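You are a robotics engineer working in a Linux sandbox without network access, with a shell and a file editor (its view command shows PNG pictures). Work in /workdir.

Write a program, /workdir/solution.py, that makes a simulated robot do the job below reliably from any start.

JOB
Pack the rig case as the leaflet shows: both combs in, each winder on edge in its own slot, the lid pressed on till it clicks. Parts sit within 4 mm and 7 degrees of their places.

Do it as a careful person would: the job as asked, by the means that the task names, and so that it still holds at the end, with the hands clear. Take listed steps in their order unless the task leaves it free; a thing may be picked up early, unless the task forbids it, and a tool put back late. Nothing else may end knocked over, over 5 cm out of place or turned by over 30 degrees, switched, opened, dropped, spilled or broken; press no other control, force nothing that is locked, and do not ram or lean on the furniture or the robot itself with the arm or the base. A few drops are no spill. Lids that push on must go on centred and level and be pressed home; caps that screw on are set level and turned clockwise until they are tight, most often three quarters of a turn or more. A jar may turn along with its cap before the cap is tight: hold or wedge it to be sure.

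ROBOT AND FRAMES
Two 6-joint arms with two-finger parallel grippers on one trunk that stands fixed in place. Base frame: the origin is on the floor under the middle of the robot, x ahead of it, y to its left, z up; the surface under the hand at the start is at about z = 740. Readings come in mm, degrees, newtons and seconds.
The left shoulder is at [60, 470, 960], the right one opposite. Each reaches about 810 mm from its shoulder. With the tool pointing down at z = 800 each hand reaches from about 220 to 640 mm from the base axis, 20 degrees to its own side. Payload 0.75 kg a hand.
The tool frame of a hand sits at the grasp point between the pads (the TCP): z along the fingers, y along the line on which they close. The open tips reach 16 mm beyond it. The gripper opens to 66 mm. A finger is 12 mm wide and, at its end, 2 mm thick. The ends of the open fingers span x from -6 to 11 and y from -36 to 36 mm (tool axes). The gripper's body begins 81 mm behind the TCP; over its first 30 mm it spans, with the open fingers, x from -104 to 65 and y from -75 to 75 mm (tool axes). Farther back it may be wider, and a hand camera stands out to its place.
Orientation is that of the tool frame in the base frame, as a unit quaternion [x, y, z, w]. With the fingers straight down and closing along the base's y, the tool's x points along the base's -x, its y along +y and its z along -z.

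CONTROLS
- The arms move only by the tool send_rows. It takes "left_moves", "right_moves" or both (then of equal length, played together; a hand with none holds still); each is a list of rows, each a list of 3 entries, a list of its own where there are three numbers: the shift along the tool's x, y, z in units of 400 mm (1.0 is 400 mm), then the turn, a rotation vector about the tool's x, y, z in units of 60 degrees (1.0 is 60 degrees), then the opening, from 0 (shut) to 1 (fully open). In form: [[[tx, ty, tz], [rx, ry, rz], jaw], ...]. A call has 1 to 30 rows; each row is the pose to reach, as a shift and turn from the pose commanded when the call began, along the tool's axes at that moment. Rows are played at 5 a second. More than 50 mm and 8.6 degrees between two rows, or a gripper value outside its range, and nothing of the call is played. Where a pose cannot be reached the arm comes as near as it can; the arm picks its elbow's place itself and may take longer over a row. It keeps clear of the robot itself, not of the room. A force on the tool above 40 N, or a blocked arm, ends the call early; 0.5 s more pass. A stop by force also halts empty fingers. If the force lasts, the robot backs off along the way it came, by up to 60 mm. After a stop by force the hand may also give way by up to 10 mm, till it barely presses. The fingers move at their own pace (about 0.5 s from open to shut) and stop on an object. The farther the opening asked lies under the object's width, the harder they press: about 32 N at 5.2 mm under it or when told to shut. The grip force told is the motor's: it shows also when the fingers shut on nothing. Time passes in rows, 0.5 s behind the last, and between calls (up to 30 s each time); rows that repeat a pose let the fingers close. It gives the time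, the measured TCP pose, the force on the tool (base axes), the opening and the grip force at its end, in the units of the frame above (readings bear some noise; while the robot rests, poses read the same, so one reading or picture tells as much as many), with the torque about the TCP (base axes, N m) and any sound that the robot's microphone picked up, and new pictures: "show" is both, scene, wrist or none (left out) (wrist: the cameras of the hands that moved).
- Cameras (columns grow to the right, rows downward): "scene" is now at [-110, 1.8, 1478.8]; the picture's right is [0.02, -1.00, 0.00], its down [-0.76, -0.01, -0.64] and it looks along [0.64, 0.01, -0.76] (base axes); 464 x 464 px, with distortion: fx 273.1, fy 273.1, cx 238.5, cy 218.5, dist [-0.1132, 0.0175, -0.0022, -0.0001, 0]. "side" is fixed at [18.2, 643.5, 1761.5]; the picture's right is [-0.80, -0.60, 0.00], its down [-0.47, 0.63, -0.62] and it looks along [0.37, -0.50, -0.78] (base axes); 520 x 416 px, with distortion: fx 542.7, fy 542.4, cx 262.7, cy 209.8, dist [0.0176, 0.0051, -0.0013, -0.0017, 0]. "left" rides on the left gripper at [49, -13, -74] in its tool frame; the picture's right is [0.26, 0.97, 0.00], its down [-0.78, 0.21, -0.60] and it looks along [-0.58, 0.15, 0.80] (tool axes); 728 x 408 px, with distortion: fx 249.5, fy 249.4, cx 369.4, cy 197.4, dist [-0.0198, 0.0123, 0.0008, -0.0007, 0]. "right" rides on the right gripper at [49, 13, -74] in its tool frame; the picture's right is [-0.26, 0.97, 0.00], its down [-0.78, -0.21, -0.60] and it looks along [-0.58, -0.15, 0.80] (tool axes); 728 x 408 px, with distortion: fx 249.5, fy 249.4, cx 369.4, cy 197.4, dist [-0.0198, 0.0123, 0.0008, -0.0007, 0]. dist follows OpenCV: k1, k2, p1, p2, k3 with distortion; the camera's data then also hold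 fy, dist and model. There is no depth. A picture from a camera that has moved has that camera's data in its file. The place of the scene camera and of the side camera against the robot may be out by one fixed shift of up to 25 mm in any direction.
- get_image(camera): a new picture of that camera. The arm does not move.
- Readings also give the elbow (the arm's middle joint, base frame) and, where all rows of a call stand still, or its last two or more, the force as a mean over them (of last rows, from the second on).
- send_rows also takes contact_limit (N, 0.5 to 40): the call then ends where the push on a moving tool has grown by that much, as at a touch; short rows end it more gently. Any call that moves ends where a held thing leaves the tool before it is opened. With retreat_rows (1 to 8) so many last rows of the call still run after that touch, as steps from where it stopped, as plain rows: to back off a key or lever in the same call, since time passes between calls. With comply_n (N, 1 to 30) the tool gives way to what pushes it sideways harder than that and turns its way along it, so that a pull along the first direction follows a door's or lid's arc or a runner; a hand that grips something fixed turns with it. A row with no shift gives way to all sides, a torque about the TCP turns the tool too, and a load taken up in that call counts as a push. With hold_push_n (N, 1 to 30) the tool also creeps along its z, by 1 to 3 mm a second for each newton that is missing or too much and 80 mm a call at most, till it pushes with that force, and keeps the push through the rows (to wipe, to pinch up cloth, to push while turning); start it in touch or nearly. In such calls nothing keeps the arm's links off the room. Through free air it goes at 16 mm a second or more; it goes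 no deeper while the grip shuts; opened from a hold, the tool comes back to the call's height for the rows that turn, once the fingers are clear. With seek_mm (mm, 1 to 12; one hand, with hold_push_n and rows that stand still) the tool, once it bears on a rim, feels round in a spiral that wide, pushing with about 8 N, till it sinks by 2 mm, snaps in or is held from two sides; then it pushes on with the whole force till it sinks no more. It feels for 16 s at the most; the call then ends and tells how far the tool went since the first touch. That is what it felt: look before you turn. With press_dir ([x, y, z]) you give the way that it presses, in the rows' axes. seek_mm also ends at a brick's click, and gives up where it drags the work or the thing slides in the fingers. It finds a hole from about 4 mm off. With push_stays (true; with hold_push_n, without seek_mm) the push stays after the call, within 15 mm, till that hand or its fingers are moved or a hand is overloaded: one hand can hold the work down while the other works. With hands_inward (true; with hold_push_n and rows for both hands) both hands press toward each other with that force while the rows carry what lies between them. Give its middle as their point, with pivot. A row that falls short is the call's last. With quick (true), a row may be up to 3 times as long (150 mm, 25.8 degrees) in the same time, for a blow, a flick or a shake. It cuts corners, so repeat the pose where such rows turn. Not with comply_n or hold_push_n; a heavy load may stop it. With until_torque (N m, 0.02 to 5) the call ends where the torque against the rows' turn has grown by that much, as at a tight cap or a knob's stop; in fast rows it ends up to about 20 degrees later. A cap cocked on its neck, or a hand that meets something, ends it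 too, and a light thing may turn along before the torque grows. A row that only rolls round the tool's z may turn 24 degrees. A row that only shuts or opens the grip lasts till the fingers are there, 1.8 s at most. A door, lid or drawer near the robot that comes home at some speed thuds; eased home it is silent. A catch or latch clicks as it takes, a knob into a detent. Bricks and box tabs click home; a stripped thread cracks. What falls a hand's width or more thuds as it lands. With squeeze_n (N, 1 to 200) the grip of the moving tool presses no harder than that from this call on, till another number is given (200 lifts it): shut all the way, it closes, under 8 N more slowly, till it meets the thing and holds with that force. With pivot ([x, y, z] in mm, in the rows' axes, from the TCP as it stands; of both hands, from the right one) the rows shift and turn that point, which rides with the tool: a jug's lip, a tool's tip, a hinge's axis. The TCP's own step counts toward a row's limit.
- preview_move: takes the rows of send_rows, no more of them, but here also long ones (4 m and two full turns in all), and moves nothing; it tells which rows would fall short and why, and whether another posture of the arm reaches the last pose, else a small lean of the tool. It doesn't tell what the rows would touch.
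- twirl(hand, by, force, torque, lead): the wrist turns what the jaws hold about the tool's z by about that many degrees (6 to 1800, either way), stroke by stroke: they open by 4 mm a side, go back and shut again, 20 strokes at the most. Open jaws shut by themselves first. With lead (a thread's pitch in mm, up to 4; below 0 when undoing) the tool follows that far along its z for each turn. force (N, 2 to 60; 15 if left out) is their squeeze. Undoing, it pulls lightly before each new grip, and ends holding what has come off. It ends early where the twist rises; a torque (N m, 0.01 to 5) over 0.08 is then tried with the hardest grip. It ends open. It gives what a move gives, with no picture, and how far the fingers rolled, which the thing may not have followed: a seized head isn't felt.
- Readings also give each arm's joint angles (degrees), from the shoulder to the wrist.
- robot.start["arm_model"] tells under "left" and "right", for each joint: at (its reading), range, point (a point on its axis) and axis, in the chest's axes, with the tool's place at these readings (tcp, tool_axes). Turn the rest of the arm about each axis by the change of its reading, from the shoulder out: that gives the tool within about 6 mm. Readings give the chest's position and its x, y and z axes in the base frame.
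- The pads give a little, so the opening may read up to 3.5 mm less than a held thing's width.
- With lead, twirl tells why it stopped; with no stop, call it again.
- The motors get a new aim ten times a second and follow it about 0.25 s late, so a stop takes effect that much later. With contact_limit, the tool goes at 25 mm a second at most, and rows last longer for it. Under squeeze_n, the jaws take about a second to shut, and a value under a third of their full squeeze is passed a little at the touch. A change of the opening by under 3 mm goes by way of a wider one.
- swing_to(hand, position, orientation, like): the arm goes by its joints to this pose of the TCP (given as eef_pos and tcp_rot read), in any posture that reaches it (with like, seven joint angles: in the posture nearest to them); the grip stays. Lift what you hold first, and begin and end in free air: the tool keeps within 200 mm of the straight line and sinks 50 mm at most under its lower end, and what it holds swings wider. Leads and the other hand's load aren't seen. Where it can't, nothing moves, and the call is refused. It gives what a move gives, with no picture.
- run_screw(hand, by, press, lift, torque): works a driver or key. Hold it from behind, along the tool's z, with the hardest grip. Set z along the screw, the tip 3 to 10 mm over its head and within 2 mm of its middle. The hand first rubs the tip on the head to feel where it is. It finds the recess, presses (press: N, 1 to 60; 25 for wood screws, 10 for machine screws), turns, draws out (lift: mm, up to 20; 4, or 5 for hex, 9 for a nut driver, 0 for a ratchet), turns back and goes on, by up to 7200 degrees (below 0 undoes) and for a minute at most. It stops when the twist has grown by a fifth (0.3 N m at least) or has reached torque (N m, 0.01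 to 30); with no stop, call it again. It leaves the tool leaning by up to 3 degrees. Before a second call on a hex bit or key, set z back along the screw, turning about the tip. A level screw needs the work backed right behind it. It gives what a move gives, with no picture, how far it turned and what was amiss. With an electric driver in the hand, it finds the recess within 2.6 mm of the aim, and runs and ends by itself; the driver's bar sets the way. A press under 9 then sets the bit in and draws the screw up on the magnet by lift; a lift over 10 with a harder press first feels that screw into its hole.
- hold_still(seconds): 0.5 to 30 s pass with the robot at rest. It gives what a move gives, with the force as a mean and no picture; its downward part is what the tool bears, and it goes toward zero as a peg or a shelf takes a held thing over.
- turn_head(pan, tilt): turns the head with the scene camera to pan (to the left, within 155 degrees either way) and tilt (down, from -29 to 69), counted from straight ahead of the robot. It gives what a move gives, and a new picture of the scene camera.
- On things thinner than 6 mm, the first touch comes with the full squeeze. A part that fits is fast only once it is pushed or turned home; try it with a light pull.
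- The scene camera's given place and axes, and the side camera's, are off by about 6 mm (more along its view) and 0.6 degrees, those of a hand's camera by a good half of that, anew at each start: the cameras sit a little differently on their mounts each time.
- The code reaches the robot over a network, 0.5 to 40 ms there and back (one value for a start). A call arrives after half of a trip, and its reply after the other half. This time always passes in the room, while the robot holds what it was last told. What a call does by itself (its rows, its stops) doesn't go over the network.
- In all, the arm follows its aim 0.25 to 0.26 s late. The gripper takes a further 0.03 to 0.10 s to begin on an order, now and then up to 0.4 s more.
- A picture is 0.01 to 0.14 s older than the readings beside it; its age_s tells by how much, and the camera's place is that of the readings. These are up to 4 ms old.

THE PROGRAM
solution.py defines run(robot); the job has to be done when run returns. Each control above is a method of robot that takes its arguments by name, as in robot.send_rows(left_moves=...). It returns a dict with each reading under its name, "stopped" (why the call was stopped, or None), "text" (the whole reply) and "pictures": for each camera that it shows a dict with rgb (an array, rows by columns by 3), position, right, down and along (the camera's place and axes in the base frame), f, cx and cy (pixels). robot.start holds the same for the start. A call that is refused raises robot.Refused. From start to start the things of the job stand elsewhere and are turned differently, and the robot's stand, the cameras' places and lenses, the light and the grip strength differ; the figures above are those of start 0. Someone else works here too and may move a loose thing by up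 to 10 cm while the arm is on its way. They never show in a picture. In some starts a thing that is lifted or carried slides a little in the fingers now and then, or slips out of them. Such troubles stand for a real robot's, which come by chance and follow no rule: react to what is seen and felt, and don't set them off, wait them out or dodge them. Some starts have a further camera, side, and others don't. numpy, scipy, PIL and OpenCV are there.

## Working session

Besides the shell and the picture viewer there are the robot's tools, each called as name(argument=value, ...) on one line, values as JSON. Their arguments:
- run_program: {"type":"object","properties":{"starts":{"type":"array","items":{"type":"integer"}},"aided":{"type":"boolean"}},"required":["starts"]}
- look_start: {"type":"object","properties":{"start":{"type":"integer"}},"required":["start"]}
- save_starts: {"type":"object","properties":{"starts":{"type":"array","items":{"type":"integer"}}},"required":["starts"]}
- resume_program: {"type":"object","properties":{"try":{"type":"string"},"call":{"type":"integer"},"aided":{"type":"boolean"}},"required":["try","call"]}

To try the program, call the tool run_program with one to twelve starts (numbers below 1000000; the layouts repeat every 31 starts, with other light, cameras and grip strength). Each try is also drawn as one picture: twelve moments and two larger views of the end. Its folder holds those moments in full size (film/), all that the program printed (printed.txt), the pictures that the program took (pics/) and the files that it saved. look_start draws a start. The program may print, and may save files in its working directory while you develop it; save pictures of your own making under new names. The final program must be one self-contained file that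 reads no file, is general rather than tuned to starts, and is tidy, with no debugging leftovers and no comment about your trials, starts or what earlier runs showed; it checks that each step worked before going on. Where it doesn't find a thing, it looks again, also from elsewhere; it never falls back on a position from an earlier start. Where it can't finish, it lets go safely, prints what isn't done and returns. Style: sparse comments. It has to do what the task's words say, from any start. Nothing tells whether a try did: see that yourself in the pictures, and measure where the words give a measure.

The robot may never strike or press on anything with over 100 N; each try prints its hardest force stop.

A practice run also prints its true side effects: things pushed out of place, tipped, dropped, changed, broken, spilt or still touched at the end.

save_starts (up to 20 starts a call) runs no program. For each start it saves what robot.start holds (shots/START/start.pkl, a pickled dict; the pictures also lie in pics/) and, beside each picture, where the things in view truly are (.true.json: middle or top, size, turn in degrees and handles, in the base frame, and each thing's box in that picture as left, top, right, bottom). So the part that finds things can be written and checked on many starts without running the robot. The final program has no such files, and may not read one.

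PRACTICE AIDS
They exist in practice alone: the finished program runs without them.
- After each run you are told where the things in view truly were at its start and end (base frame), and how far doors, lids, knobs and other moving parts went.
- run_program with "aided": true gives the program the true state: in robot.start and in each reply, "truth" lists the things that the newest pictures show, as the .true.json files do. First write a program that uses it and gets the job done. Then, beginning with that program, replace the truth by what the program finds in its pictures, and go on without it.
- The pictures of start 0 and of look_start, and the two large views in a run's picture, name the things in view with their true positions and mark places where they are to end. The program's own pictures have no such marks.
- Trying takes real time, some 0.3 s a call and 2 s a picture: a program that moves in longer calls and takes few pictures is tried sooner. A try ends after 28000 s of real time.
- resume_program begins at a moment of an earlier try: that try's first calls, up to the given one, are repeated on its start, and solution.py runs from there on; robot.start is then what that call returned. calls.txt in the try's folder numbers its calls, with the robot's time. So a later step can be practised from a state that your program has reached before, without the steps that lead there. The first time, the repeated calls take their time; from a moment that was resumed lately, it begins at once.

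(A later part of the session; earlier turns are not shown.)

```bash
cd /workdir && cat src/e_arm.py
```

```text
# ---------------------------------------------------------------- an arm

class Setback(Exception):
    """A step did not work; the part has to be looked at and tried anew."""


class Arm:
    """One arm: its readings, its last command, and a running estimate of where its tool truly is.

    The estimate's state is a shift (3), joint offsets (6), a twist of the tool (6) and a local rest (6)."""

    LOCAL = spread(.7, .15)
    JITTER = spread(.15, .05)
    SAG = np.array([0, 0, .25, 0, .05, 0]) * DEG
    FRICTION = np.array([.13, 1.3, .38, .14, .24, .22]) * DEG
    BOUNDS = np.array([[-120, -60, 26, -115, 13, -170], [120, 69, 160, 115, 120, 170]]) * DEG
    COMFORT = np.array([[-100, -40, 48, -85, 28, -160], [100, 61, 140, 85, 108, 160]]) * DEG

    def __init__(self, start, name):
        self.name = name
        self.side = 1 if name == 'left' else -1
        self.kin = Kinematics(start['arm_model'][name], np.array(start['chest position'], float))
        self.read(start)
        self.aim, self.jaw, self.in_step = self.q.copy(), WIDE, False
        self.way = np.zeros(6)
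        self.trim = np.zeros((2, 6))
        self.stand = np.eye(4)
        self.forget()
        self.mount = self.told_mount = inv(self.kin.forward(self.q)) @ View(start['pictures'][name]).pose
        self.mount_share = 0.
        self.load = self.grip = None

    def forget(self):
        deviations = np.r_[[15, 15, 5], np.array([1, .8, 1, 2, 2, 2]) * DEG, [.5] * 3, [.25 * DEG] * 3, np.zeros(6)]
        self.state, self.cov, self.anchor = np.zeros(21), np.diag(deviations ** 2), self.q.copy()
        self.cov[15:, 15:] = self.LOCAL

    def read(self, reply):
        q = self.kin.angles(reply[self.name + '_joint angles'])
        told = pose(reply[self.name + '_eef_pos'], Rotation.from_quat(reply[self.name + '_tcp_rot']).as_matrix())
        J, rounding = self.kin.jacobian(q), (.04 * DEG) ** 2
        rest = gap(self.kin.forward(q), told)
        self.q = q + rounding * J.T @ np.linalg.solve(rounding * J @ J.T + spread(.07, .05), rest)
        self.width = reply[self.name + '_grip_width']
        self.force = np.array(reply[self.name + '_ft_force'])

    def memory(self, q):
        return np.exp(-norm((q - self.anchor) * [1, 1, 1, .5, .5, .3]) / (120 * DEG))

    def tool_at(self, q):
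        x = self.state
        T = self.stand @ self.kin.forward(q + x[3:9]) @ pose(x[9:12], rot(x[12:15]))
        return nudged(shifted(T, x[:3]), x[15:] * self.memory(q))

    @property
    def tool(self):
        return self.tool_at(self.q)

    def rough_joints(self, tools):
        x = self.state
        return self.kin.inverse(inv(self.stand) @ pose(-x[:3]) @ tools @ inv(pose(x[9:12], rot(x[12:15])))) - x[3:9]

    def joints(self, tool):
        """The readings at which the tool truly has this pose."""
        q = self.rough_joints(tool)
        if not np.isnan(q).any():
            q = self.rough_joints(nudged(tool, -self.state[15:] * self.memory(q)))
        if not ((q > self.BOUNDS[0] - 6 * DEG) & (q < self.BOUNDS[1] + 4 * DEG)).all():
            raise Setback('out of reach')
        return q

    def strain(self, tools):
        """A cost for each tool pose that grows toward the ends of the arm's range."""
        q = self.rough_joints(tools)[..., None, :]
        used = np.nan_to_num((q - self.COMFORT) / (self.BOUNDS - self.COMFORT), nan=2).clip(0)
        return np.where(used < 1, 4 * used ** 2, np.inf).sum((-1, -2))

    def camera_prior(self):
        """Brings the estimate to the present posture; gives the camera's pose, its sensitivity and its covariance."""
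        keep = self.memory(self.q)
        fade = np.r_[np.ones(15), np.full(6, keep)]
        self.state, self.cov, self.anchor = self.state * fade, self.cov * np.outer(fade, fade), self.q.copy()
        self.cov[15:, 15:] += (1 - keep ** 2) * self.LOCAL
        tool, J = self.tool, self.kin.jacobian(self.q + self.state[3:9])
        camera = tool @ self.mount
        L = lever(camera[:3, 3] - tool[:3, 3])
        H = L @ np.c_[np.eye(6, 3), twice(self.stand) @ J, twice(tool), np.eye(6)]
        return camera, H, H @ self.cov @ H.T + L @ self.JITTER @ L.T

    def absorb(self, H, prior, fit):
        """Takes in a fit of the camera against the fixed scene."""
        blend = self.cov @ H.T @ np.linalg.inv(np.eye(6) + fit.info @ prior)
        self.state = self.state - blend @ fit.pull
        cov = self.cov - blend @ fit.info @ H @ self.cov
        self.cov = (cov + cov.T) / 2

    def find_mount(self, view):
        """Places the camera on the hand by the outline of the fingers, if this picture shows it best so far."""
        view.pose = self.told_mount
        fit = view.fit(finger_edges(self.width).moved, view.pose[:3, 3], spread([2.8, 2.8, 4.8], .25, view.pose))
        if fit.share > max(self.mount_share, .6):
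            mount = inv(fit.motion) @ view.pose
            if norm(gap(mount, self.mount)) > 1:
                self.forget()
            self.mount, self.mount_share = mount, fit.share

    def lag(self, q, way):
        """How far the joints rest from their command after last turning `way` (-1 to 1 each)."""
        lag = self.SAG - way * self.FRICTION + (1 - way) / 2 * self.trim[0] + (1 + way) / 2 * self.trim[1]
        reach = self.kin.upper * np.sin(q[1] + self.kin.bend) + self.kin.fore * np.sin(q[1] + q[2])
        lag[1] += .003 * DEG * reach
        return lag

    def aims(self, path):
        """Commands, a row each, that make the readings follow a path in spite of sag and friction."""
        aims, before = [self.aim], self.q
        for q in path:
            self.way = np.clip(self.way + (q - before) / (self.FRICTION * .04 + .015 * DEG), -1, 1)
            aim = np.clip(q - self.lag(q, self.way), *(self.kin.limits + [.3 * DEG, -.3 * DEG]).T)
            aims += list(np.linspace(aims[-1], aim, int(self.strides(aims[-1], aim)) + 2)[1:])
            before = q
        return aims[1:]

    def shift_for(self, offset, point):
        """The shift of the command that moves a point of the hand by `offset`, given the joints' play."""
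        J, offset = self.kin.jacobian(self.aim), offset @ self.stand[:3, :3]
        effect = (lever((point - self.tool[:3, 3]) @ self.stand[:3, :3]) @ J)[:3]
        extra = lattice((-4, -4, -4), (4, 4, 2), (.25, .25, 1))
        lead = self.way * self.FRICTION + (offset + extra) @ np.linalg.inv(J)[:, :3].T
        miss = (lead - np.clip(lead, -self.FRICTION, self.FRICTION)) @ effect.T - offset
        return offset + extra[np.argmin(miss ** 2 @ [1, 1, .15] + extra ** 2 @ [.015, .015, .03])]

    def learn_lag(self, before, gain):
        turned = (self.q - before) * self.way
        surprise = np.clip(self.q - self.aim - self.lag(self.q, self.way), -.6 * DEG, .6 * DEG)
        for j in np.flatnonzero((abs(self.way) > .8) & (turned > -.05 * DEG)):
            k = int(self.way[j] > 0)
            self.trim[k, j] = np.clip(self.trim[k, j] + gain * surprise[j], -DEG, DEG)

    def rows(self, aims):
        start = inv(self.kin.forward(self.aim))
        steps = [start @ self.kin.forward(q) for q in aims]
        return [[np.round(T[:3, 3] / 400, 7).tolist(), np.round(rotvec(T) / (60 * DEG), 7).tolist(), self.jaw / WIDE]
                for T in steps]

    def strides(self, a, b):
        """The length of a move between two postures, in longest rows."""
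        twist = self.kin.jacobian((a + b) / 2) @ (b - a)
        return max(norm(twist[:3]) / 48, norm(twist[3:]) / (8.3 * DEG), abs(b - a).max() / (12 * DEG))

    def paced(self, postures, pace):
        """A path from here through the postures at up to `pace` strides a row, easing in and out."""
        postures = np.array([self.q, *postures])
        marks = np.cumsum([0] + [self.strides(a, b) + 1e-6 for a, b in zip(postures, postures[1:])])
        count = np.arange(1, marks[-1] / pace + 3)
        speed = np.minimum(np.minimum(count, count[::-1]) / 3, 1)
        at = np.cumsum(speed) / speed.sum() * marks[-1]
        return list(np.transpose([np.interp(at, marks, joint) for joint in postures.T]))

    def line(self, start, end):
        twist = gap(start, end)
        steps = int(norm(twist[:3]) / 6 + norm(twist[3:]) / (3 * DEG)) + 1
        return [self.joints(nudged(start, twist * (k + 1) / steps)) for k in range(steps)]

    def outline(self):
        """Points of the hand and of its load, in the tool's frame."""
        load = [apply(self.grip, self.load.hull)] if self.load else []
        return np.vstack([finger_points(self.width), HOUSING_POINTS, *load])
```

```bash
cd /workdir && cat src/f_cell.py src/g_find.py
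```

```text
# ---------------------------------------------------------------- moving and looking

class Cell:
    """The robot and what it knows of the table, in the frame of the board."""

    def __init__(self, robot):
        self.robot = robot
        self.arms = [Arm(robot.start, name) for name in ('left', 'right')]
        self.board, self.case = (board_shape(), np.eye(4)), Thing('case', 'case')
        self.case.pose = np.eye(4)
        self.leaflet = (leaflet_shape(), pose((160, 0, -BOARD_THICKNESS)))
        self.combs = [Thing('comb', 'comb') for _ in BAY]
        self.winders = [Thing(kind, colour) for kind in BAY for colour in COLOURS]
        self.lid = Thing('lid', 'blue')
        self.things = self.combs + self.winders + [self.lid]
        self.parked = set()
        self.clicked = False

    def other(self, arm):
        return self.arms[arm is self.arms[0]]

    def bodies(self, *without):
        return [self.board] + [t.body for t in [self.case] + self.things if t.pose is not None and t not in without]

    def terrain(self, *without):
        return Terrain(self.bodies(*without, *(arm.load for arm in self.arms)) + [self.leaflet])

    def take(self, reply):
        self.clicked |= 'click' in reply['text']
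        for arm in self.arms:
            arm.read(reply)
            if arm.load:
                arm.load.pose = arm.tool @ arm.grip
        return reply

    def swing(self, arm, q):
        """Moves by an absolute order, after which the commanded pose is known exactly."""
        T = arm.kin.forward(q)
        arm.way = np.sign(q - arm.q)
        reply = self.take(self.robot.swing_to(hand=arm.name, position=T[:3, 3].tolist(),
                                              orientation=Rotation.from_matrix(T[:3, :3]).as_quat().tolist()))
        arm.aim, arm.in_step = (arm.q.copy(), False) if reply['stopped'] else (q, True)

    def play(self, arm, aims, **options):
        for chunk in np.array_split(aims, (len(aims) + 29) // 30):
            reply = self.take(self.robot.send_rows(**{arm.name + '_moves': arm.rows(chunk)}, **options))
            arm.aim = chunk[-1]
            if reply['stopped']:
                arm.aim, arm.in_step = arm.q.copy(), False
                raise Setback(reply['stopped'])
        return reply

    def move(self, arm, postures, pace=.8, free=True):
        before = arm.q
        self.play(arm, arm.aims(arm.paced(postures, pace)))
        if free:
            arm.learn_lag(before, .25)

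    def glide(self, arm, *tools, pace=.25, free=True):
        """Moves the tool along straight lines."""
        postures = [q for a, b in zip([arm.tool, *tools], tools) for q in arm.line(a, b)]
        self.move(arm, postures, pace, free)

    def shift(self, arm, shifts):
        """Shifts the command without turning it; the arm follows such rows more exactly."""
        aim, q, start = arm.aim, arm.q, arm.kin.forward(arm.aim)
        aims = arm.kin.inverse(np.array([shifted(start, offset) for offset in shifts]))
        if not (aims[:, 1] < arm.kin.limits[1, 1]).all():
            raise Setback('out of reach')
        self.play(arm, aims)
        asked, turned = arm.aim - aim, arm.q - q
        arm.way = np.clip(arm.way + (asked - turned) / arm.FRICTION + turned * (asked * turned > 0) / (.1 * DEG), -1, 1)

    def nudge(self, arm, offset, point):
        rows = int(np.clip(norm(offset) / 2, 2, 10))
        self.shift(arm, np.linspace(0, arm.shift_for(np.asarray(offset), point), rows + 1)[1:])

    def wiggle(self, arm, radius, sink):
        phase = np.arange(1, 21) / 20
        size = radius * np.minimum(phase / .75, (1 - phase) / .25)
        self.shift(arm, np.c_[size * np.cos(21 * phase), size * np.sin(21 * phase), -sink * phase])

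    def set_jaw(self, arm, width):
        arm.jaw = float(np.clip(width, 0, WIDE))
        self.play(arm, [arm.aim])

    def travel(self, arm, goal):
        """Moves by the joints to a posture, on the flattest arc that clears the table's things."""
        terrain, outline = self.terrain(), arm.outline()
        share = np.linspace(0, 1, int(np.clip(2 * arm.strides(arm.q, goal), 4, 24)))[:, None]
        arcs = []
        for height in (0, 2, 5, 9, 14, 20):
            bump = np.sin(np.pi * share).clip(0) ** .7 * height * DEG * np.array([0, -1.5, 1, 0, .3, 0])
            path = arm.q + share * (goal - arm.q) + bump
            depth = terrain.depth(apply(np.array([arm.tool_at(q) for q in path]), outline), 16, 20)
            arcs.append((10 * (depth - np.interp(share[:, 0], (0, 1), depth[[0, -1]])).max() + height, path))
        self.move(arm, min(arcs, key=lambda arc: arc[0])[1][1:])

    def park(self, arm):
        if arm not in self.parked:
            self.travel(arm, np.r_[np.array([0, 0, 88, 0, 75]) * DEG, np.clip(arm.q[5], -2, 2)])
            self.parked.add(arm)

    def transit(self, arm, tool):
        """Brings the tool over the table; the other arm makes way unless it holds something."""
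        goal = arm.joints(tool)
        if not self.other(arm).load:
            self.park(self.other(arm))
        if not arm.in_step:
            self.swing(arm, arm.q - np.array([0, 4, 0, 0, 0, 0]) * DEG)
        self.parked.discard(arm)
        self.travel(arm, goal)

    def vantage(self, target, distance, arms=None):
        """The arm and the tool pose that best look down on a point."""
        terrain, best = self.terrain(), (np.inf, None, None)
        for arm in arms or self.arms:
            sideways = unit(np.cross(target - apply(arm.stand, arm.kin.shoulder), EZ))
            choices = list(itertools.product(range(0, 61, 10), range(0, 360, 20)))
            tools = np.array([pose(target) @ turn(sideways, lean) @ turn(EZ, yaw) @ pose(distance * EZ) @ DOWN
                              @ turn(EY, 24) @ pose(-arm.mount[:3, 3]) for lean, yaw in choices])
            way = np.nan_to_num(abs(arm.rough_joints(tools) - arm.q)).max(1)
            cost = arm.strain(tools) + (np.array(choices)[:, 0] / 20) ** 2 + way / 2
            cost += terrain.depth(apply(tools, arm.outline()), 16, 30)
            if cost.min() < best[0]:
                best = cost.min(), arm, tools[cost.argmin()]
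        if best[1] is None:
            raise Setback('no view of that place')
        return best[1:]

    def look(self, arm):
        """Takes a picture with the hand's camera and corrects the arm's estimate by it."""
        view = View(self.play(arm, [arm.aim], show='wrist')['pictures'][arm.name])
        if not arm.load and np.trace(arm.mount_cov) > .05:
            arm.find_mount(view)
        view.pose, H, prior = arm.camera_prior()
        for hand in self.arms:
            hulls = finger_hulls(hand.width) + [lattice(*np.transpose(spans)) for spans in HOUSINGS if hand is not arm]
            for hull in hulls:
                view.hide(apply(hand.tool, hull))
        fixed = [self.board, self.case.body]
        fit = view.locate(fixed, self.bodies()[2:], prior, wide=np.trace(prior) > 6, reach=480.)
        if fit.share < .55:
            fit = view.locate(fixed, self.bodies()[2:], prior, reach=480.)
        view.located = fit.share > .45 and fit.matched > 40
        if view.located:
            arm.absorb(H, prior, fit)
        view.pose = arm.tool @ arm.mount
        if arm.load:
            arm.load.pose = arm.tool @ arm.grip
        return view

    def inspect(self, target, distance, arms=None):
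        arm, tool = self.vantage(np.array(target, float), distance, arms)
        arm.jaw = WIDE
        self.transit(arm, tool)
        return self.look(arm)

    def follow(self, view, thing, cov):
        """Corrects a part's pose by a picture; tells whether the part was there."""
        fit = view.track(thing.body, self.bodies(thing), cov)
        found = fit.share > .5 and fit.matched > 20
        if found:
            thing.pose = fit.pose
        return found

    def follow_load(self, arm, view):
        cov = spread([2, .3, 2], [.8, 3, 1], arm.tool)
        L = lever(arm.load.pose[:3, 3] - apply(arm.tool, PAD))
        view = copy.copy(view)
        view.clear = np.pad(np.ones_like(view.clear)[2:-2, 2:-2], 2) if arm.load.kind != 'lid' else view.clear
        for scale in (1, 9):
            if self.follow(view, arm.load, scale * L @ cov @ L.T):
                arm.grip = inv(arm.tool) @ arm.load.pose
                return True
        return False


# ---------------------------------------------------------------- finding things

def sight_board(view, bodies):
    """Matches a plan of the board to a picture laid flat; gives the board's pose and the match."""
    level, step, size = TABLE_HEIGHT + BOARD_THICKNESS, 6, 261
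    origin = np.array([500., 0, level])
    ground = np.c_[(lattice((0, 0), (size - 1, size - 1), 1) - size // 2) * step, np.zeros(size * size)]
    flat = cv2.remap(view.features, view.project(ground + origin).reshape(size, size, 2).astype(np.float32), None,
                     cv2.INTER_LINEAR, borderMode=cv2.BORDER_REPLICATE)
    corner, eye = np.array([-210., -414, 0]), 5000 * EZ
    points = np.c_[lattice(corner[:2], (162, 414), step), np.zeros(63 * 139)]
    plan = LOOKS[cast(eye, unit(points - eye), bodies)[1]].reshape(63, 139, 3)
    gain, best = np.float32([1, 1.5, 1.5]), (-1, None)
    for yaw in range(-60, 61, 2):
        turned = cv2.warpAffine(flat.clip([3.5, -.1, -.1], [6, .3, .6]).astype(np.float32),
                                cv2.getRotationMatrix2D((size // 2, size // 2), -yaw, 1), (size, size),
                                borderMode=cv2.BORDER_REPLICATE)
        _, match, _, (column, row) = cv2.minMaxLoc(cv2.matchTemplate(turned * gain, plan * gain, cv2.TM_CCOEFF_NORMED))
        if match > best[0]:
            best = match, pose(origin) @ turn(EZ, yaw) @ pose(ground[row * size + column] - corner)
    return best


class Chart:
    """A picture laid flat just above the board; for each paint a cell is unknown (0), without it (1) or with it (2)."""

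    STEP, LEVEL = 2, 10.
    GRID = np.stack(np.meshgrid(np.arange(-320., 380, STEP), np.arange(-540., 580, STEP), LEVEL, indexing='ij'), -1)[:, :, 0]

    def __init__(self, view):
        self.view, self.eye = view, view.pose[:3, 3]
        pixels = view.project(self.GRID)
        clear = view.sees(self.GRID) & (unit(self.eye - self.GRID)[..., 2] > .5)
        looks = cv2.remap(view.features, pixels.astype(np.float32), None, cv2.INTER_LINEAR)
        x, y = self.GRID[..., 0], self.GRID[..., 1]
        board = (abs(x + 25) < 160) & (abs(y) < 390)
        bare = clear & board & ((abs(x) > 85) | (abs(y) > 130)) & (norm(looks[..., 1:]) < .25)
        looks -= np.median(looks[bare], 0) if bare.sum() > 200 else LOOKS[PAINT['board']]
        masks = colour_masks(looks)
        known = clear & ~np.any(list(masks.values()), 0)
        pale, light = norm(looks[..., 1:]) < .18, np.where(clear, looks[..., 0], 1)
        masks['comb'] = pale & (light > 0) & (cv2.morphologyEx(light, cv2.MORPH_TOPHAT, np.ones((21, 21))) > .22)
        masks['paper'] = pale & ~board
        self.cells = {}
        for paint, mask in masks.items():
            mask = cv2.morphologyEx((mask & clear).astype(np.uint8), cv2.MORPH_OPEN, disc(1))
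            mask = cv2.morphologyEx(mask, cv2.MORPH_CLOSE, disc(5 if paint == 'comb' else 3))
            self.cells[paint] = np.where(mask, 2, known).astype(np.uint8)

    def blobs(self, paint):
        count, labels, stats, _ = cv2.connectedComponentsWithStats(self.cells[paint] // 2)
        return [self.GRID[labels == k] for k in range(1, count) if stats[k, cv2.CC_STAT_AREA] > 60]

    def at_height(self, points, z):
        return self.eye + (points - self.eye) * (z - self.eye[2]) / np.minimum(points[..., 2:] - self.eye[2], -10)

    def outline(self, corners):
        return (self.at_height(corners, self.LEVEL) - self.GRID[0, 0])[:, :2] / self.STEP

    def erase(self, paint, corners):
        hull = cv2.convexHull(np.round(self.outline(corners))[:, ::-1].astype(np.int32))
        cv2.polylines(self.cells[paint], [hull], True, 0, 3)
        cv2.fillConvexPoly(self.cells[paint], hull, 0)

    def tally(self, paint, corners):
        """Counts the cells of each kind in the rim around a convex body's outline, and within it."""
        outline = self.outline(corners)
        (top, left), (bottom, right) = np.maximum([outline.min(0) - 7, outline.max(0) + 9], 0).astype(int)
        window = self.cells[paint][top:bottom, left:right]
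        if not window.size:
            return np.zeros((2, 3))
        zones = np.zeros(window.shape, np.uint8)
        hull = cv2.convexHull(((outline - (top, left))[:, ::-1] * 8).astype(np.int32))
        cv2.polylines(zones, [hull], True, 3, 13, shift=3)
        cv2.fillConvexPoly(zones, hull, 6, shift=3)
        return np.bincount((zones + window).ravel(), minlength=9).reshape(3, 3)[1:]


def overlap(charts, paint, corners):
    """How well a convex body's outlines agree with the patches of its paint, 0 to 1."""
    rim, within = sum(chart.tally(paint, corners) for chart in charts)
    return within[2] / (within @ [.03, 1, 1] + rim[2] + 10)


def fit_outline(charts, paint, corners, T, scales):
    """Moves a convex body, by about `scales` (a twist), till its outlines agree best."""
    free = np.diag(scales)[np.flatnonzero(scales)]
    result = optimize.minimize(lambda z: .002 * z @ z - overlap(charts, paint, apply(nudged(T, z @ free), corners)),
                               np.zeros(len(free)), method='Nelder-Mead',
                               options=dict(initial_simplex=np.eye(len(free) + 1, len(free), -1), xatol=.1, fatol=.005))
    return -result.fun, nudged(T, result.x @ free)


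def guesses(charts, thing, terrain):
    """The poses in which the part could have made the patches of its colour, the likeliest first."""
    found, seeds = [], []
    for chart in charts:
        for blob in chart.blobs(thing.colour):
            _, sizes, axes = np.linalg.svd(blob - blob.mean(0), full_matrices=False)
            length = sizes[0] * np.sqrt(12 / len(blob))
            spare = length / 2 - thing.patch[:, 0].max()
            for middle in [blob.mean(0) + k * spare * axes[0] for k in (SIDES if spare > 35 else [0])]:
                if all(norm(middle - other) > 18 or abs(axes[0] @ axis) < .95 for other, axis in seeds):
                    seeds.append((middle, axes[0]))
                    found += stances(charts, chart, thing, terrain, middle, axes[0])
    found.sort(key=lambda guess: -guess[0])
    scales = np.r_[5, 5, 4, np.array([7, 7, 5]) * DEG]
    found = [fit_outline(near, thing.colour, thing.patch, T, scales) for _, T, near in found[:6]]
    return sorted(found, key=lambda guess: -guess[0])


def stances(charts, chart, thing, terrain, middle, heading):
    near = [c for c in charts if c.tally(thing.colour, middle + lattice((-30, -30, 0), (30, 30, 0)))[1, 1:].sum() > 300]
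    for roll in (0, 90) if thing.kind != 'lid' else (0,):
        T = turn(EZ, np.arctan2(heading[1], heading[0]) / DEG) @ turn(EX, roll)
        hull = apply(T, thing.hull)
        T[:3, 3] = chart.at_height(middle, np.median(terrain.height(middle + hull)) - hull[:, 2].min())
        yield *fit_outline(near or [chart], thing.colour, thing.patch, T, [10, 10, 0, 0, 0, 10 * DEG]), near or [chart]


def overview(cell):
    """Looks at the whole board with the head's camera; gives the chart and the base's pose as seen from there."""
    for arm in cell.arms:
        cell.park(arm)
    for pan, tilt in ((0, 48), (-25, 52), (25, 52), (0, 35)):
        view = View(cell.take(cell.robot.turn_head(pan=pan, tilt=tilt))['pictures']['scene'], 2000., 1.7)
        camera, fixed = view.pose, cell.bodies()[:2]
        view.pose = inv(sight_board(view, fixed)[1]) @ camera
        L = lever(view.pose[:3, 3])
        fit = view.locate(fixed, cell.bodies()[2:], L @ spread([8, 8, 12], [1, 1, 1.5]) @ L.T)
        if fit.share > .5 and fit.matched > 300:
            view.pose, board = fit.pose, camera @ inv(fit.pose)
            board = pose((*board[:2, 3], TABLE_HEIGHT + BOARD_THICKNESS)) @ turn(EZ, rotvec(board)[2] / DEG)
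            return Chart(view), inv(board)
    raise Setback('the kit board is not in sight')


def find_leaflet(cell, chart):
    """Places the leaflet as an obstacle, and gives its sheet's shape and pose."""
    sheet = Shape([box((0, 2), (-210, 210), (0, 297), 'paper')], 2.)
    corners, found = apply(SHEET, lattice(*sheet.extent)), [(.6, None)]
    for blob in chart.blobs('paper'):
        front = blob[blob[:, 0] <= np.percentile(blob[:, 0], 40)]
        foot = chart.at_height(np.r_[np.percentile(front[:, 0], 12), np.median(front, 0)[1:]], -BOARD_THICKNESS)
        found.append(fit_outline([chart], 'paper', corners, pose(foot), [20, 20, 0, 0, 0, 10 * DEG]))
    foot = max(found, key=lambda guess: guess[0])[1]
    if foot is None:
        raise Setback('the leaflet is not in sight')
    fit = chart.view.track((sheet, foot @ SHEET), cell.bodies(), spread([6, 6, .5], [.2, .5, 2], foot))
    cell.leaflet = leaflet_shape(), fit.pose @ inv(SHEET)
    return sheet, fit.pose


def read_leaflet(view, sheet):
    """The colours of the stripes in the leaflet's picture from above, nearest first; None if one is not clear."""
    order = {}
    for kind, (a, b) in STRIPES.items():
        stripes = lattice((0, a, -5), (0, b, 5), 1) + np.outer(FIRST_STRIPE + STRIPE_PITCH * np.arange(5), EZ)[:, None]
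        pixels = view.project(apply(sheet, stripes))
        masks = colour_masks(1.5 * cv2.remap(view.features, pixels.astype(np.float32), None, cv2.INTER_LINEAR))
        votes = np.transpose([(masks[colour] & view.shows(pixels)).mean(1) for colour in COLOURS])
        order[kind] = [COLOURS[k] for k in votes.argmax(1)]
        if len(set(order[kind])) < 5 or (votes.max(1) < .6 * votes.sum(1) + .02).any():
            return None
    return order


def closeness(view, thing, T):
    """About how many pixels a picture gives a millimetre of the part, less as more of it is hidden."""
    return view.sees(apply(T, thing.patch)).mean() ** 2 * view.focal[0] / norm(T[:3, 3] - view.pose[:3, 3])


def prove(cell, charts, thing, T):
    """Fits a guess to the edges in the closest pictures; gives how well it agrees, 0 to 1, and the pose."""
    charts = sorted(charts, key=lambda chart: -closeness(chart.view, thing, T))[:3]
    cov, matched, shown = spread([4, 3, 3], [2 if thing.kind == 'lid' else 9, 3, 2], T), 0, 10
    for chart in charts + charts[:1]:
        fit = chart.view.track((thing.shape, T), cell.bodies(thing), cov)
        matched, shown = matched + fit.matched, shown + fit.shown
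        if fit.share > .5:
            T, cov = fit.pose, fit.cov + spread(.4, .4)
    return matched / shown * overlap(charts, thing.colour, apply(T, thing.patch)) ** .5, T


def identify(cell, charts, thing, poses):
    if thing.kind == 'comb':
        poses = poses + [poses[0] @ turn(EX, roll) for roll in range(30, 360, 30)]
    score, T = max((prove(cell, charts, thing, T) for T in poses), key=lambda proof: proof[0])
    note('identify %s %.2f' % (thing.name, score))
    return T if score > .55 else None


def search(cell, charts, thing):
    """Looks for a part wherever its colour shows, and then all over the board."""
    terrain, visited = Terrain(cell.bodies(cell.lid)), []
    for _ in range(14):
        for chart, twin in itertools.product(charts, cell.things):
            if twin.pose is not None and twin.colour == thing.colour:
                chart.erase(twin.colour, apply(twin.pose, twin.patch))
        poses = [T for score, T in guesses(charts, thing, terrain) if score > .35]
        if poses and max(closeness(chart.view, thing, poses[0]) for chart in charts) > .6:
            thing.pose = identify(cell, charts, thing, poses[:3])
            if thing.pose is not None:
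                return
        places = [(T[:3, 3], 2) for T in poses[:3]] + [(p, 1) for p in lattice((-150, -330, 0), (90, 330, 0), 240)]
        places = [p for p, looks in places if sum(norm(p - q) < 50 for q in visited) < looks]
        if not places:
            return
        visited.append(places[0])
        with contextlib.suppress(Setback):
            charts.append(Chart(cell.inspect(places[0], 210, cell.arms, [chart.eye for chart in charts])))


def take_stock(cell, charts):
    """Finds the parts that are not where they were last seen; larger ones first, as they hide smaller twins."""
    for thing in cell.things:
        if thing.pose is not None and not thing.packed:
            _, without, painted = charts[0].tally(thing.colour, apply(thing.pose, thing.patch))[1]
            if without > painted:
                thing.pose = None
    for thing in sorted(cell.things, key=lambda thing: -thing.half[0]):
        if thing.pose is None:
            search(cell, charts, thing)
```

```bash
cd /workdir && cat src/h_plan.py src/i_pack.py src/j_run.py
```

```text
# ---------------------------------------------------------------- choosing a grasp

Plan = collections.namedtuple('Plan', 'cost arm face grasp held purpose goal')
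HOVER = 55.


def girth(thing, face):
    """Half the width between the fingers and half the height, for a grasp from that face."""
    return thing.handle[[2, 1] if face % 2 else [1, 2]]


def grasps(thing, face):
    """Tool poses in the part's frame that take it from that face, and their costs."""
    length, top = thing.handle[0], girth(thing, face)[1]
    offsets = [-39, -13, 13, 39] if thing.kind == 'comb' else [x for x in range(-48, 49, 12) if abs(x) < length - 12]
    tools, costs = [], []
    for flip, pitch, offset, shallow in itertools.product((0, 180), range(-48, 49, 8), offsets, (0, 4)):
        lowest = (TIP - PAD)[2] * np.cos(pitch * DEG) + 5 * abs(np.sin(pitch * DEG))
        height = max(top - 7, lowest + 1.2 - top) + shallow
        if height - lowest < top - 6:
            tools.append(turn(EX, 90 * face) @ turn(EZ, flip) @ pose((offset, 0, height)) @ DOWN
                         @ turn(EY, pitch) @ pose(-PAD))
            wanted = .55 * length * np.sign(pitch + .1) * (face % 2)
            costs.append(((pitch - 20) / 24) ** 2 + ((offset - wanted) / (18 if thing.winder else 12)) ** 2 + shallow)
    return np.array(tools), np.array(costs)


def pick_costs(arm, thing, face, tools, terrain):
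    """For each grasp the cheapest way to make it, askew if the arm is too short for a square one."""
    width, top = girth(thing, face)
    U = turn(EX, 90 * face)
    pads = np.tile(np.eye(4), (len(tools), 1, 1))
    pads[:, :3, 3] = tools[:, :3] @ np.r_[PAD, 1]
    best, made = np.full(len(tools), np.inf), tools.copy()
    skews = [(((roll * width / 10) ** 2 / min(top, 12) + (yaw / 6) ** 2), roll, yaw)
             for roll in range(-30, 31, 5) for yaw in range(-24, 25, 8) if width * abs(np.sin(roll * DEG)) < .35 * top]
    for penalty, roll, yaw in sorted(skews):
        lift = (width + 5) * abs(np.sin(roll * DEG)) * (top < 10)
        local = pads @ U @ pose(lift * EZ) @ turn(EZ, yaw) @ turn(EX, roll) @ inv(U) @ np.linalg.inv(pads) @ tools
        world = thing.pose @ local
        cost = penalty + np.maximum(arm.strain(world), arm.strain(shifted(world, HOVER * EZ)) / 2)
        open_ = np.flatnonzero(cost < best)
        cost[open_] += terrain.crowding(world[open_], 2 * width + 10)
        made[cost < best], best = local[cost < best], np.minimum(cost, best)
    return best, made


def goal_costs(arm, thing, face, tools, goals, penalties, terrain=None):
    """For each grasp the cheapest of the part's goal poses, and its cost."""
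    world = goals[:, None] @ tools
    cost = penalties[:, None] + np.maximum(arm.strain(world), arm.strain(shifted(world, HOVER * EZ)) / 2)
    cost[world[..., 2, 2] > -.4] = np.inf
    if terrain:
        cost[np.isfinite(cost)] += terrain.crowding(world[np.isfinite(cost)], 2 * girth(thing, face)[0] + 6)
    return cost.min(0), goals[cost.argmin(0)]


def homes(thing):
    """The part's packed poses with their costs; a winder may go into its slot leaning a little."""
    foot, scale = -thing.half[2] * EZ * .5, 3 if thing.winder else .8
    options = [(like, (lean / scale) ** 2) for lean in range(-12, 13, 2)
               for like in thing.likes(thing.home @ about(foot, turn(EX, lean)))]
    return tuple(np.array(column) for column in zip(*options))


def free_spots(thing, face, terrain):
    """Poses with that face up on empty parts of the board."""
    stance = turn(EZ, 90) @ turn(EX, -90 * face)
    hull = apply(stance, thing.hull)
    places = np.c_[lattice((-145, -330), (95, 330), (15, 30)), np.full(17 * 23, -hull[:, 2].min())]
    free = terrain.height(places[:, None] + hull, 20).max(1) < 1
    free &= terrain.height(places[:, None] + 1.2 * hull).min(1) > -1
    return np.array([shifted(stance, place) for place in places[free]]).reshape(-1, 4, 4)


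def plan_move(cell, thing, giver=None):
    """The best next move for a part: home, onto the board for a better grasp, or into the other hand."""
    terrain, plans = cell.terrain(thing), []
    face = thing.face(EZ - EY * giver.side if giver else EZ)
    upright = face % 2 == 0 if thing.winder else face == 0
    tools, base = grasps(thing, face)
    spots = free_spots(thing, face, terrain)
    onward = norm(spots[:, :3, 3] - thing.pose[:3, 3]) / 300
    routes = []
    if upright:
        routes.append(('home', *homes(thing), terrain))
        onward += np.min([(arm.strain(spots[:, None] @ tools) + base + goal_costs(arm, thing, face, tools, *routes[0][1:])[0])
                         .min(1) for arm in cell.arms], 0)
    if len(spots) and (upright or giver):
        routes.append(('aside', np.vstack([spots, spots @ turn(EY if face % 2 else EZ, 180)]), np.tile(onward + 5, 2), None))
    for arm in cell.arms:
        if arm is giver:
            continue
        cost, made = pick_costs(arm, thing, face, tools, terrain)
        if giver:
            points = apply(inv(giver.tool) @ thing.pose @ made, np.vstack([finger_points(2 * girth(thing, face)[0] + 16),
                                                                          HOUSING_POINTS]))
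            cost += np.maximum(10 - hand_distance(points, giver.width + 10).min(1), 0) ** 2
        for purpose, *route in routes or [('pass', *pass_poses(cell, arm, thing, face), terrain)]:
            ending, goals = goal_costs(arm, thing, face, tools, *route)
            k = np.argmin(base + cost + ending)
            plans.append(Plan(base[k] + cost[k] + ending[k], arm, face, made[k], tools[k], purpose, goals[k]))
    best = min(plans, key=lambda plan: plan.cost)
    if best.cost > 150:
        raise Setback('no grasp in reach')
    return best


def pass_poses(cell, arm, thing, face):
    """Poses between the arms in which the face in the hand looks toward this arm and the next one toward the other."""
    place = pose((-125, arm.stand[1, 3], 75)) @ turn(EX, -45 * arm.side)
    goals = np.array([place @ turn(EZ, yaw) @ turn(EX, -90 * face) for yaw in (0, 180)])
    top_offered = goals[:, 2, 2] > 0
    return goals, np.where(top_offered, 0, 2 if thing.winder or face == 2 else 40)


# ---------------------------------------------------------------- picking and placing

def apart(A, B):
    twist = gap(A, B)
    return norm(twist[:3]), norm(twist[3:]) / DEG


def approach(cell, thing, giver):
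    """Brings a hand over the part and looks, until the part is seen to lie as planned."""
    for _ in range(4):
        plan, before = plan_move(cell, thing, giver), thing.pose
        normal = (thing.pose @ turn(EX, 90 * plan.face))[:3, 2]
        hover = shifted(thing.pose @ plan.grasp, HOVER * normal)
        plan.arm.jaw = 2 * girth(thing, plan.face)[0] + 30 if giver else WIDE
        cell.transit(plan.arm, hover)
        view = cell.look(plan.arm)
        if not cell.follow(view, thing, spread([4, 4, 2], [2.5, 2.5, 4])):
            thing.pose = thing.pose if giver else None
            raise Setback('not where it was')
        if max(apart(before, thing.pose)) < 6:
            return plan
    raise Setback('does not lie still')


def pick(cell, thing, giver=None):
    plan = approach(cell, thing, giver)
    arm, width, terrain = plan.arm, 2 * girth(thing, plan.face)[0], cell.terrain(thing)
    normal, tool = (thing.pose @ turn(EX, 90 * plan.face))[:3, 2], thing.pose @ plan.grasp
    arm.jaw = width + min((16, 13, 10, 7), key=lambda room: terrain.crowding(tool, width + room) - room / 4)
    cell.glide(arm, shifted(tool, 20 * normal), pace=.2)
    looked = False
    for height in (12, 4, 0, 0):
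        if height == 0 and not looked:
            looked = cell.follow(cell.look(arm), thing, spread(1.5, 2))
        pad = apply(arm.tool, PAD)
        miss = apply(thing.pose @ plan.grasp, PAD) + height * normal - pad
        if norm(miss) > 1.2:
            cell.nudge(arm, miss, pad)
    note('grasp', 0, thing, arm.tool @ inv(plan.grasp))
    cell.set_jaw(arm, 0)
    if not width - 5 < arm.width < width + 4:
        raise Setback('missed')
    if giver:
        giver.load = None
    arm.load, arm.grip = thing, inv(plan.held)
    if giver:
        cell.set_jaw(giver, giver.width + 12)
        cell.glide(giver, giver.tool @ pose(-50 * EZ))
        cell.park(giver)
    else:
        cell.glide(arm, shifted(arm.tool, (52 - apply(thing.pose, thing.hull)[:, 2].min()) * EZ), pace=.3)
    if not cell.follow_load(arm, cell.look(arm)):
        raise Setback('not seen in the hand')
    return plan


def release(cell, arm):
    thing, arm.load = arm.load, None
    cell.set_jaw(arm, arm.width + 10)
    cell.glide(arm, shifted(arm.tool, 45 * EZ), pace=.3)
    arm.jaw = WIDE
    return cell.follow(cell.look(arm), thing, spread([2, 2, 3], 3))


def lower(cell, arm, base, seat, gates):
    """Brings the load over its seat and feels it down past the rims at the heights `gates`."""
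    thing = arm.load

    def observe():
        view = cell.look(arm)
        if gates:
            cell.follow(view, base, spread([.8, .8, .3], [.1, .1, .3]))
        if not cell.follow_load(arm, view):
            raise Setback('not seen in the hand')

    def miss():
        return apply(base.pose @ seat @ inv(thing.pose), thing.foot) - thing.foot

    observe()
    for height in (15, 11, 8):
        cell.glide(arm, shifted(base.pose @ seat, (max(gates, default=0) + height) * EZ) @ inv(arm.grip), pace=.2)
        note('aligned', height, thing, base.pose @ seat)
        if not gates or abs(gap(thing.pose, base.pose @ seat)[5]) < (1 if thing.winder else .25) * DEG:
            break
    if gates:
        observe()
    pressed = wiggles = 0
    for _ in range(30):
        offset = miss()
        height = -offset[2]
        note('p %.1f f %.1f' % (pressed, arm.force[2]), wiggles, thing, base.pose @ seat)
        if height < .8 or pressed > 2.5 and height < (7 if thing.winder else 3):
            return True
        if pressed > 3:
            if wiggles == 3:
                return False
            wiggles += 1
            cell.wiggle(arm, 1.5 + 1.5 * wiggles, 1)
            observe()
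            pressed = max(pressed + 1 - (height + miss()[2]), 0)
            continue
        wary = norm(offset[:2] * [1, .5 if thing.winder else 1]) > .45 and any(0 < height - g < 5 for g in gates)
        step = 1.2 if wary else min(3.5 if height > min(gates, default=0) - 2 else 5, height + .5)
        cell.nudge(arm, np.r_[np.clip(.8 * offset[:2], -2, 2), -step], thing.foot)
        pressed = max(.85 * pressed + step - (height + miss()[2]), 0)
    return False


def place(cell, arm, goal, home):
    thing = arm.load
    base = thing.base if home else cell.case
    gates = {'comb': (20, 12), 'lid': (6,)}.get(thing.kind, (17, 14)) if home else ()
    seat = inv(base.pose) @ goal
    cell.transit(arm, shifted(goal, 50 * EZ) @ inv(arm.grip))
    for _ in range(3):
        if lower(cell, arm, base, seat, gates):
            break
        cell.glide(arm, shifted(goal, 42 * EZ) @ inv(arm.grip))
    release(cell, arm)
    note('released', 0, thing, goal)


def pack(cell, thing):
    for _ in range(3):
        plan = pick(cell, thing)
        if plan.purpose == 'pass':
            cell.transit(plan.arm, plan.goal @ inv(plan.arm.grip))
            cell.follow_load(plan.arm, cell.look(plan.arm))
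            plan = pick(cell, thing, plan.arm)
        place(cell, plan.arm, plan.goal, plan.purpose == 'home')
        if plan.purpose == 'home':
            thing.pose = max(thing.likes(thing.pose), key=lambda T: np.trace(T[:3, :3].T @ thing.home[:3, :3]))
            return


def survey(cell):
    left, right = cell.arms
    views = []
    for arm, places in ((right, [(0, -40), (-140, -110), (-30, -290), (130, -70)]),
                        (left, [(0, 110), (-150, 90), (-130, 290), (110, 300), (130, 110)])):
        for x, y in places:
            views.append(cell.inspect((x, y, 0), 260, [arm]))
    return views


def run(robot):
    cell = Cell(robot)
    for arm in cell.arms:
        arm.find_mount(View(robot.start['pictures'][arm.name]))
        cell.swing(arm, np.array([0, 0, 88, 0, 75, 0]) * DEG)
        cell.parked.add(arm)
    overview = find_board(cell)
    views = survey(cell)
    find_things(cell, views)
    order = {'long': ['red', 'yellow', 'blue', 'orange', 'green'], 'short': ['blue', 'green', 'orange', 'red', 'yellow']}
    cell.combs.sort(key=lambda comb: -comb.pose[1, 3])
    for comb, (kind, y) in zip(cell.combs, BAY.items()):
        comb.base, comb.seat = cell.case, pose((0, y, CASE_FLOOR + 8.5))
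        for winder in cell.winders:
            if winder.kind == kind:
                x = (order[kind].index(winder.colour) - 2) * SLOT_PITCH
                winder.base, winder.seat = comb, pose((x, 0, COMB_BASE - 8.5 + 15)) @ turn(EZ, 90)
    cell.lid.base, cell.lid.seat = cell.case, pose((0, 0, CASE_FLANGE + 25)) @ turn(EZ, 90)
    job(cell)
```

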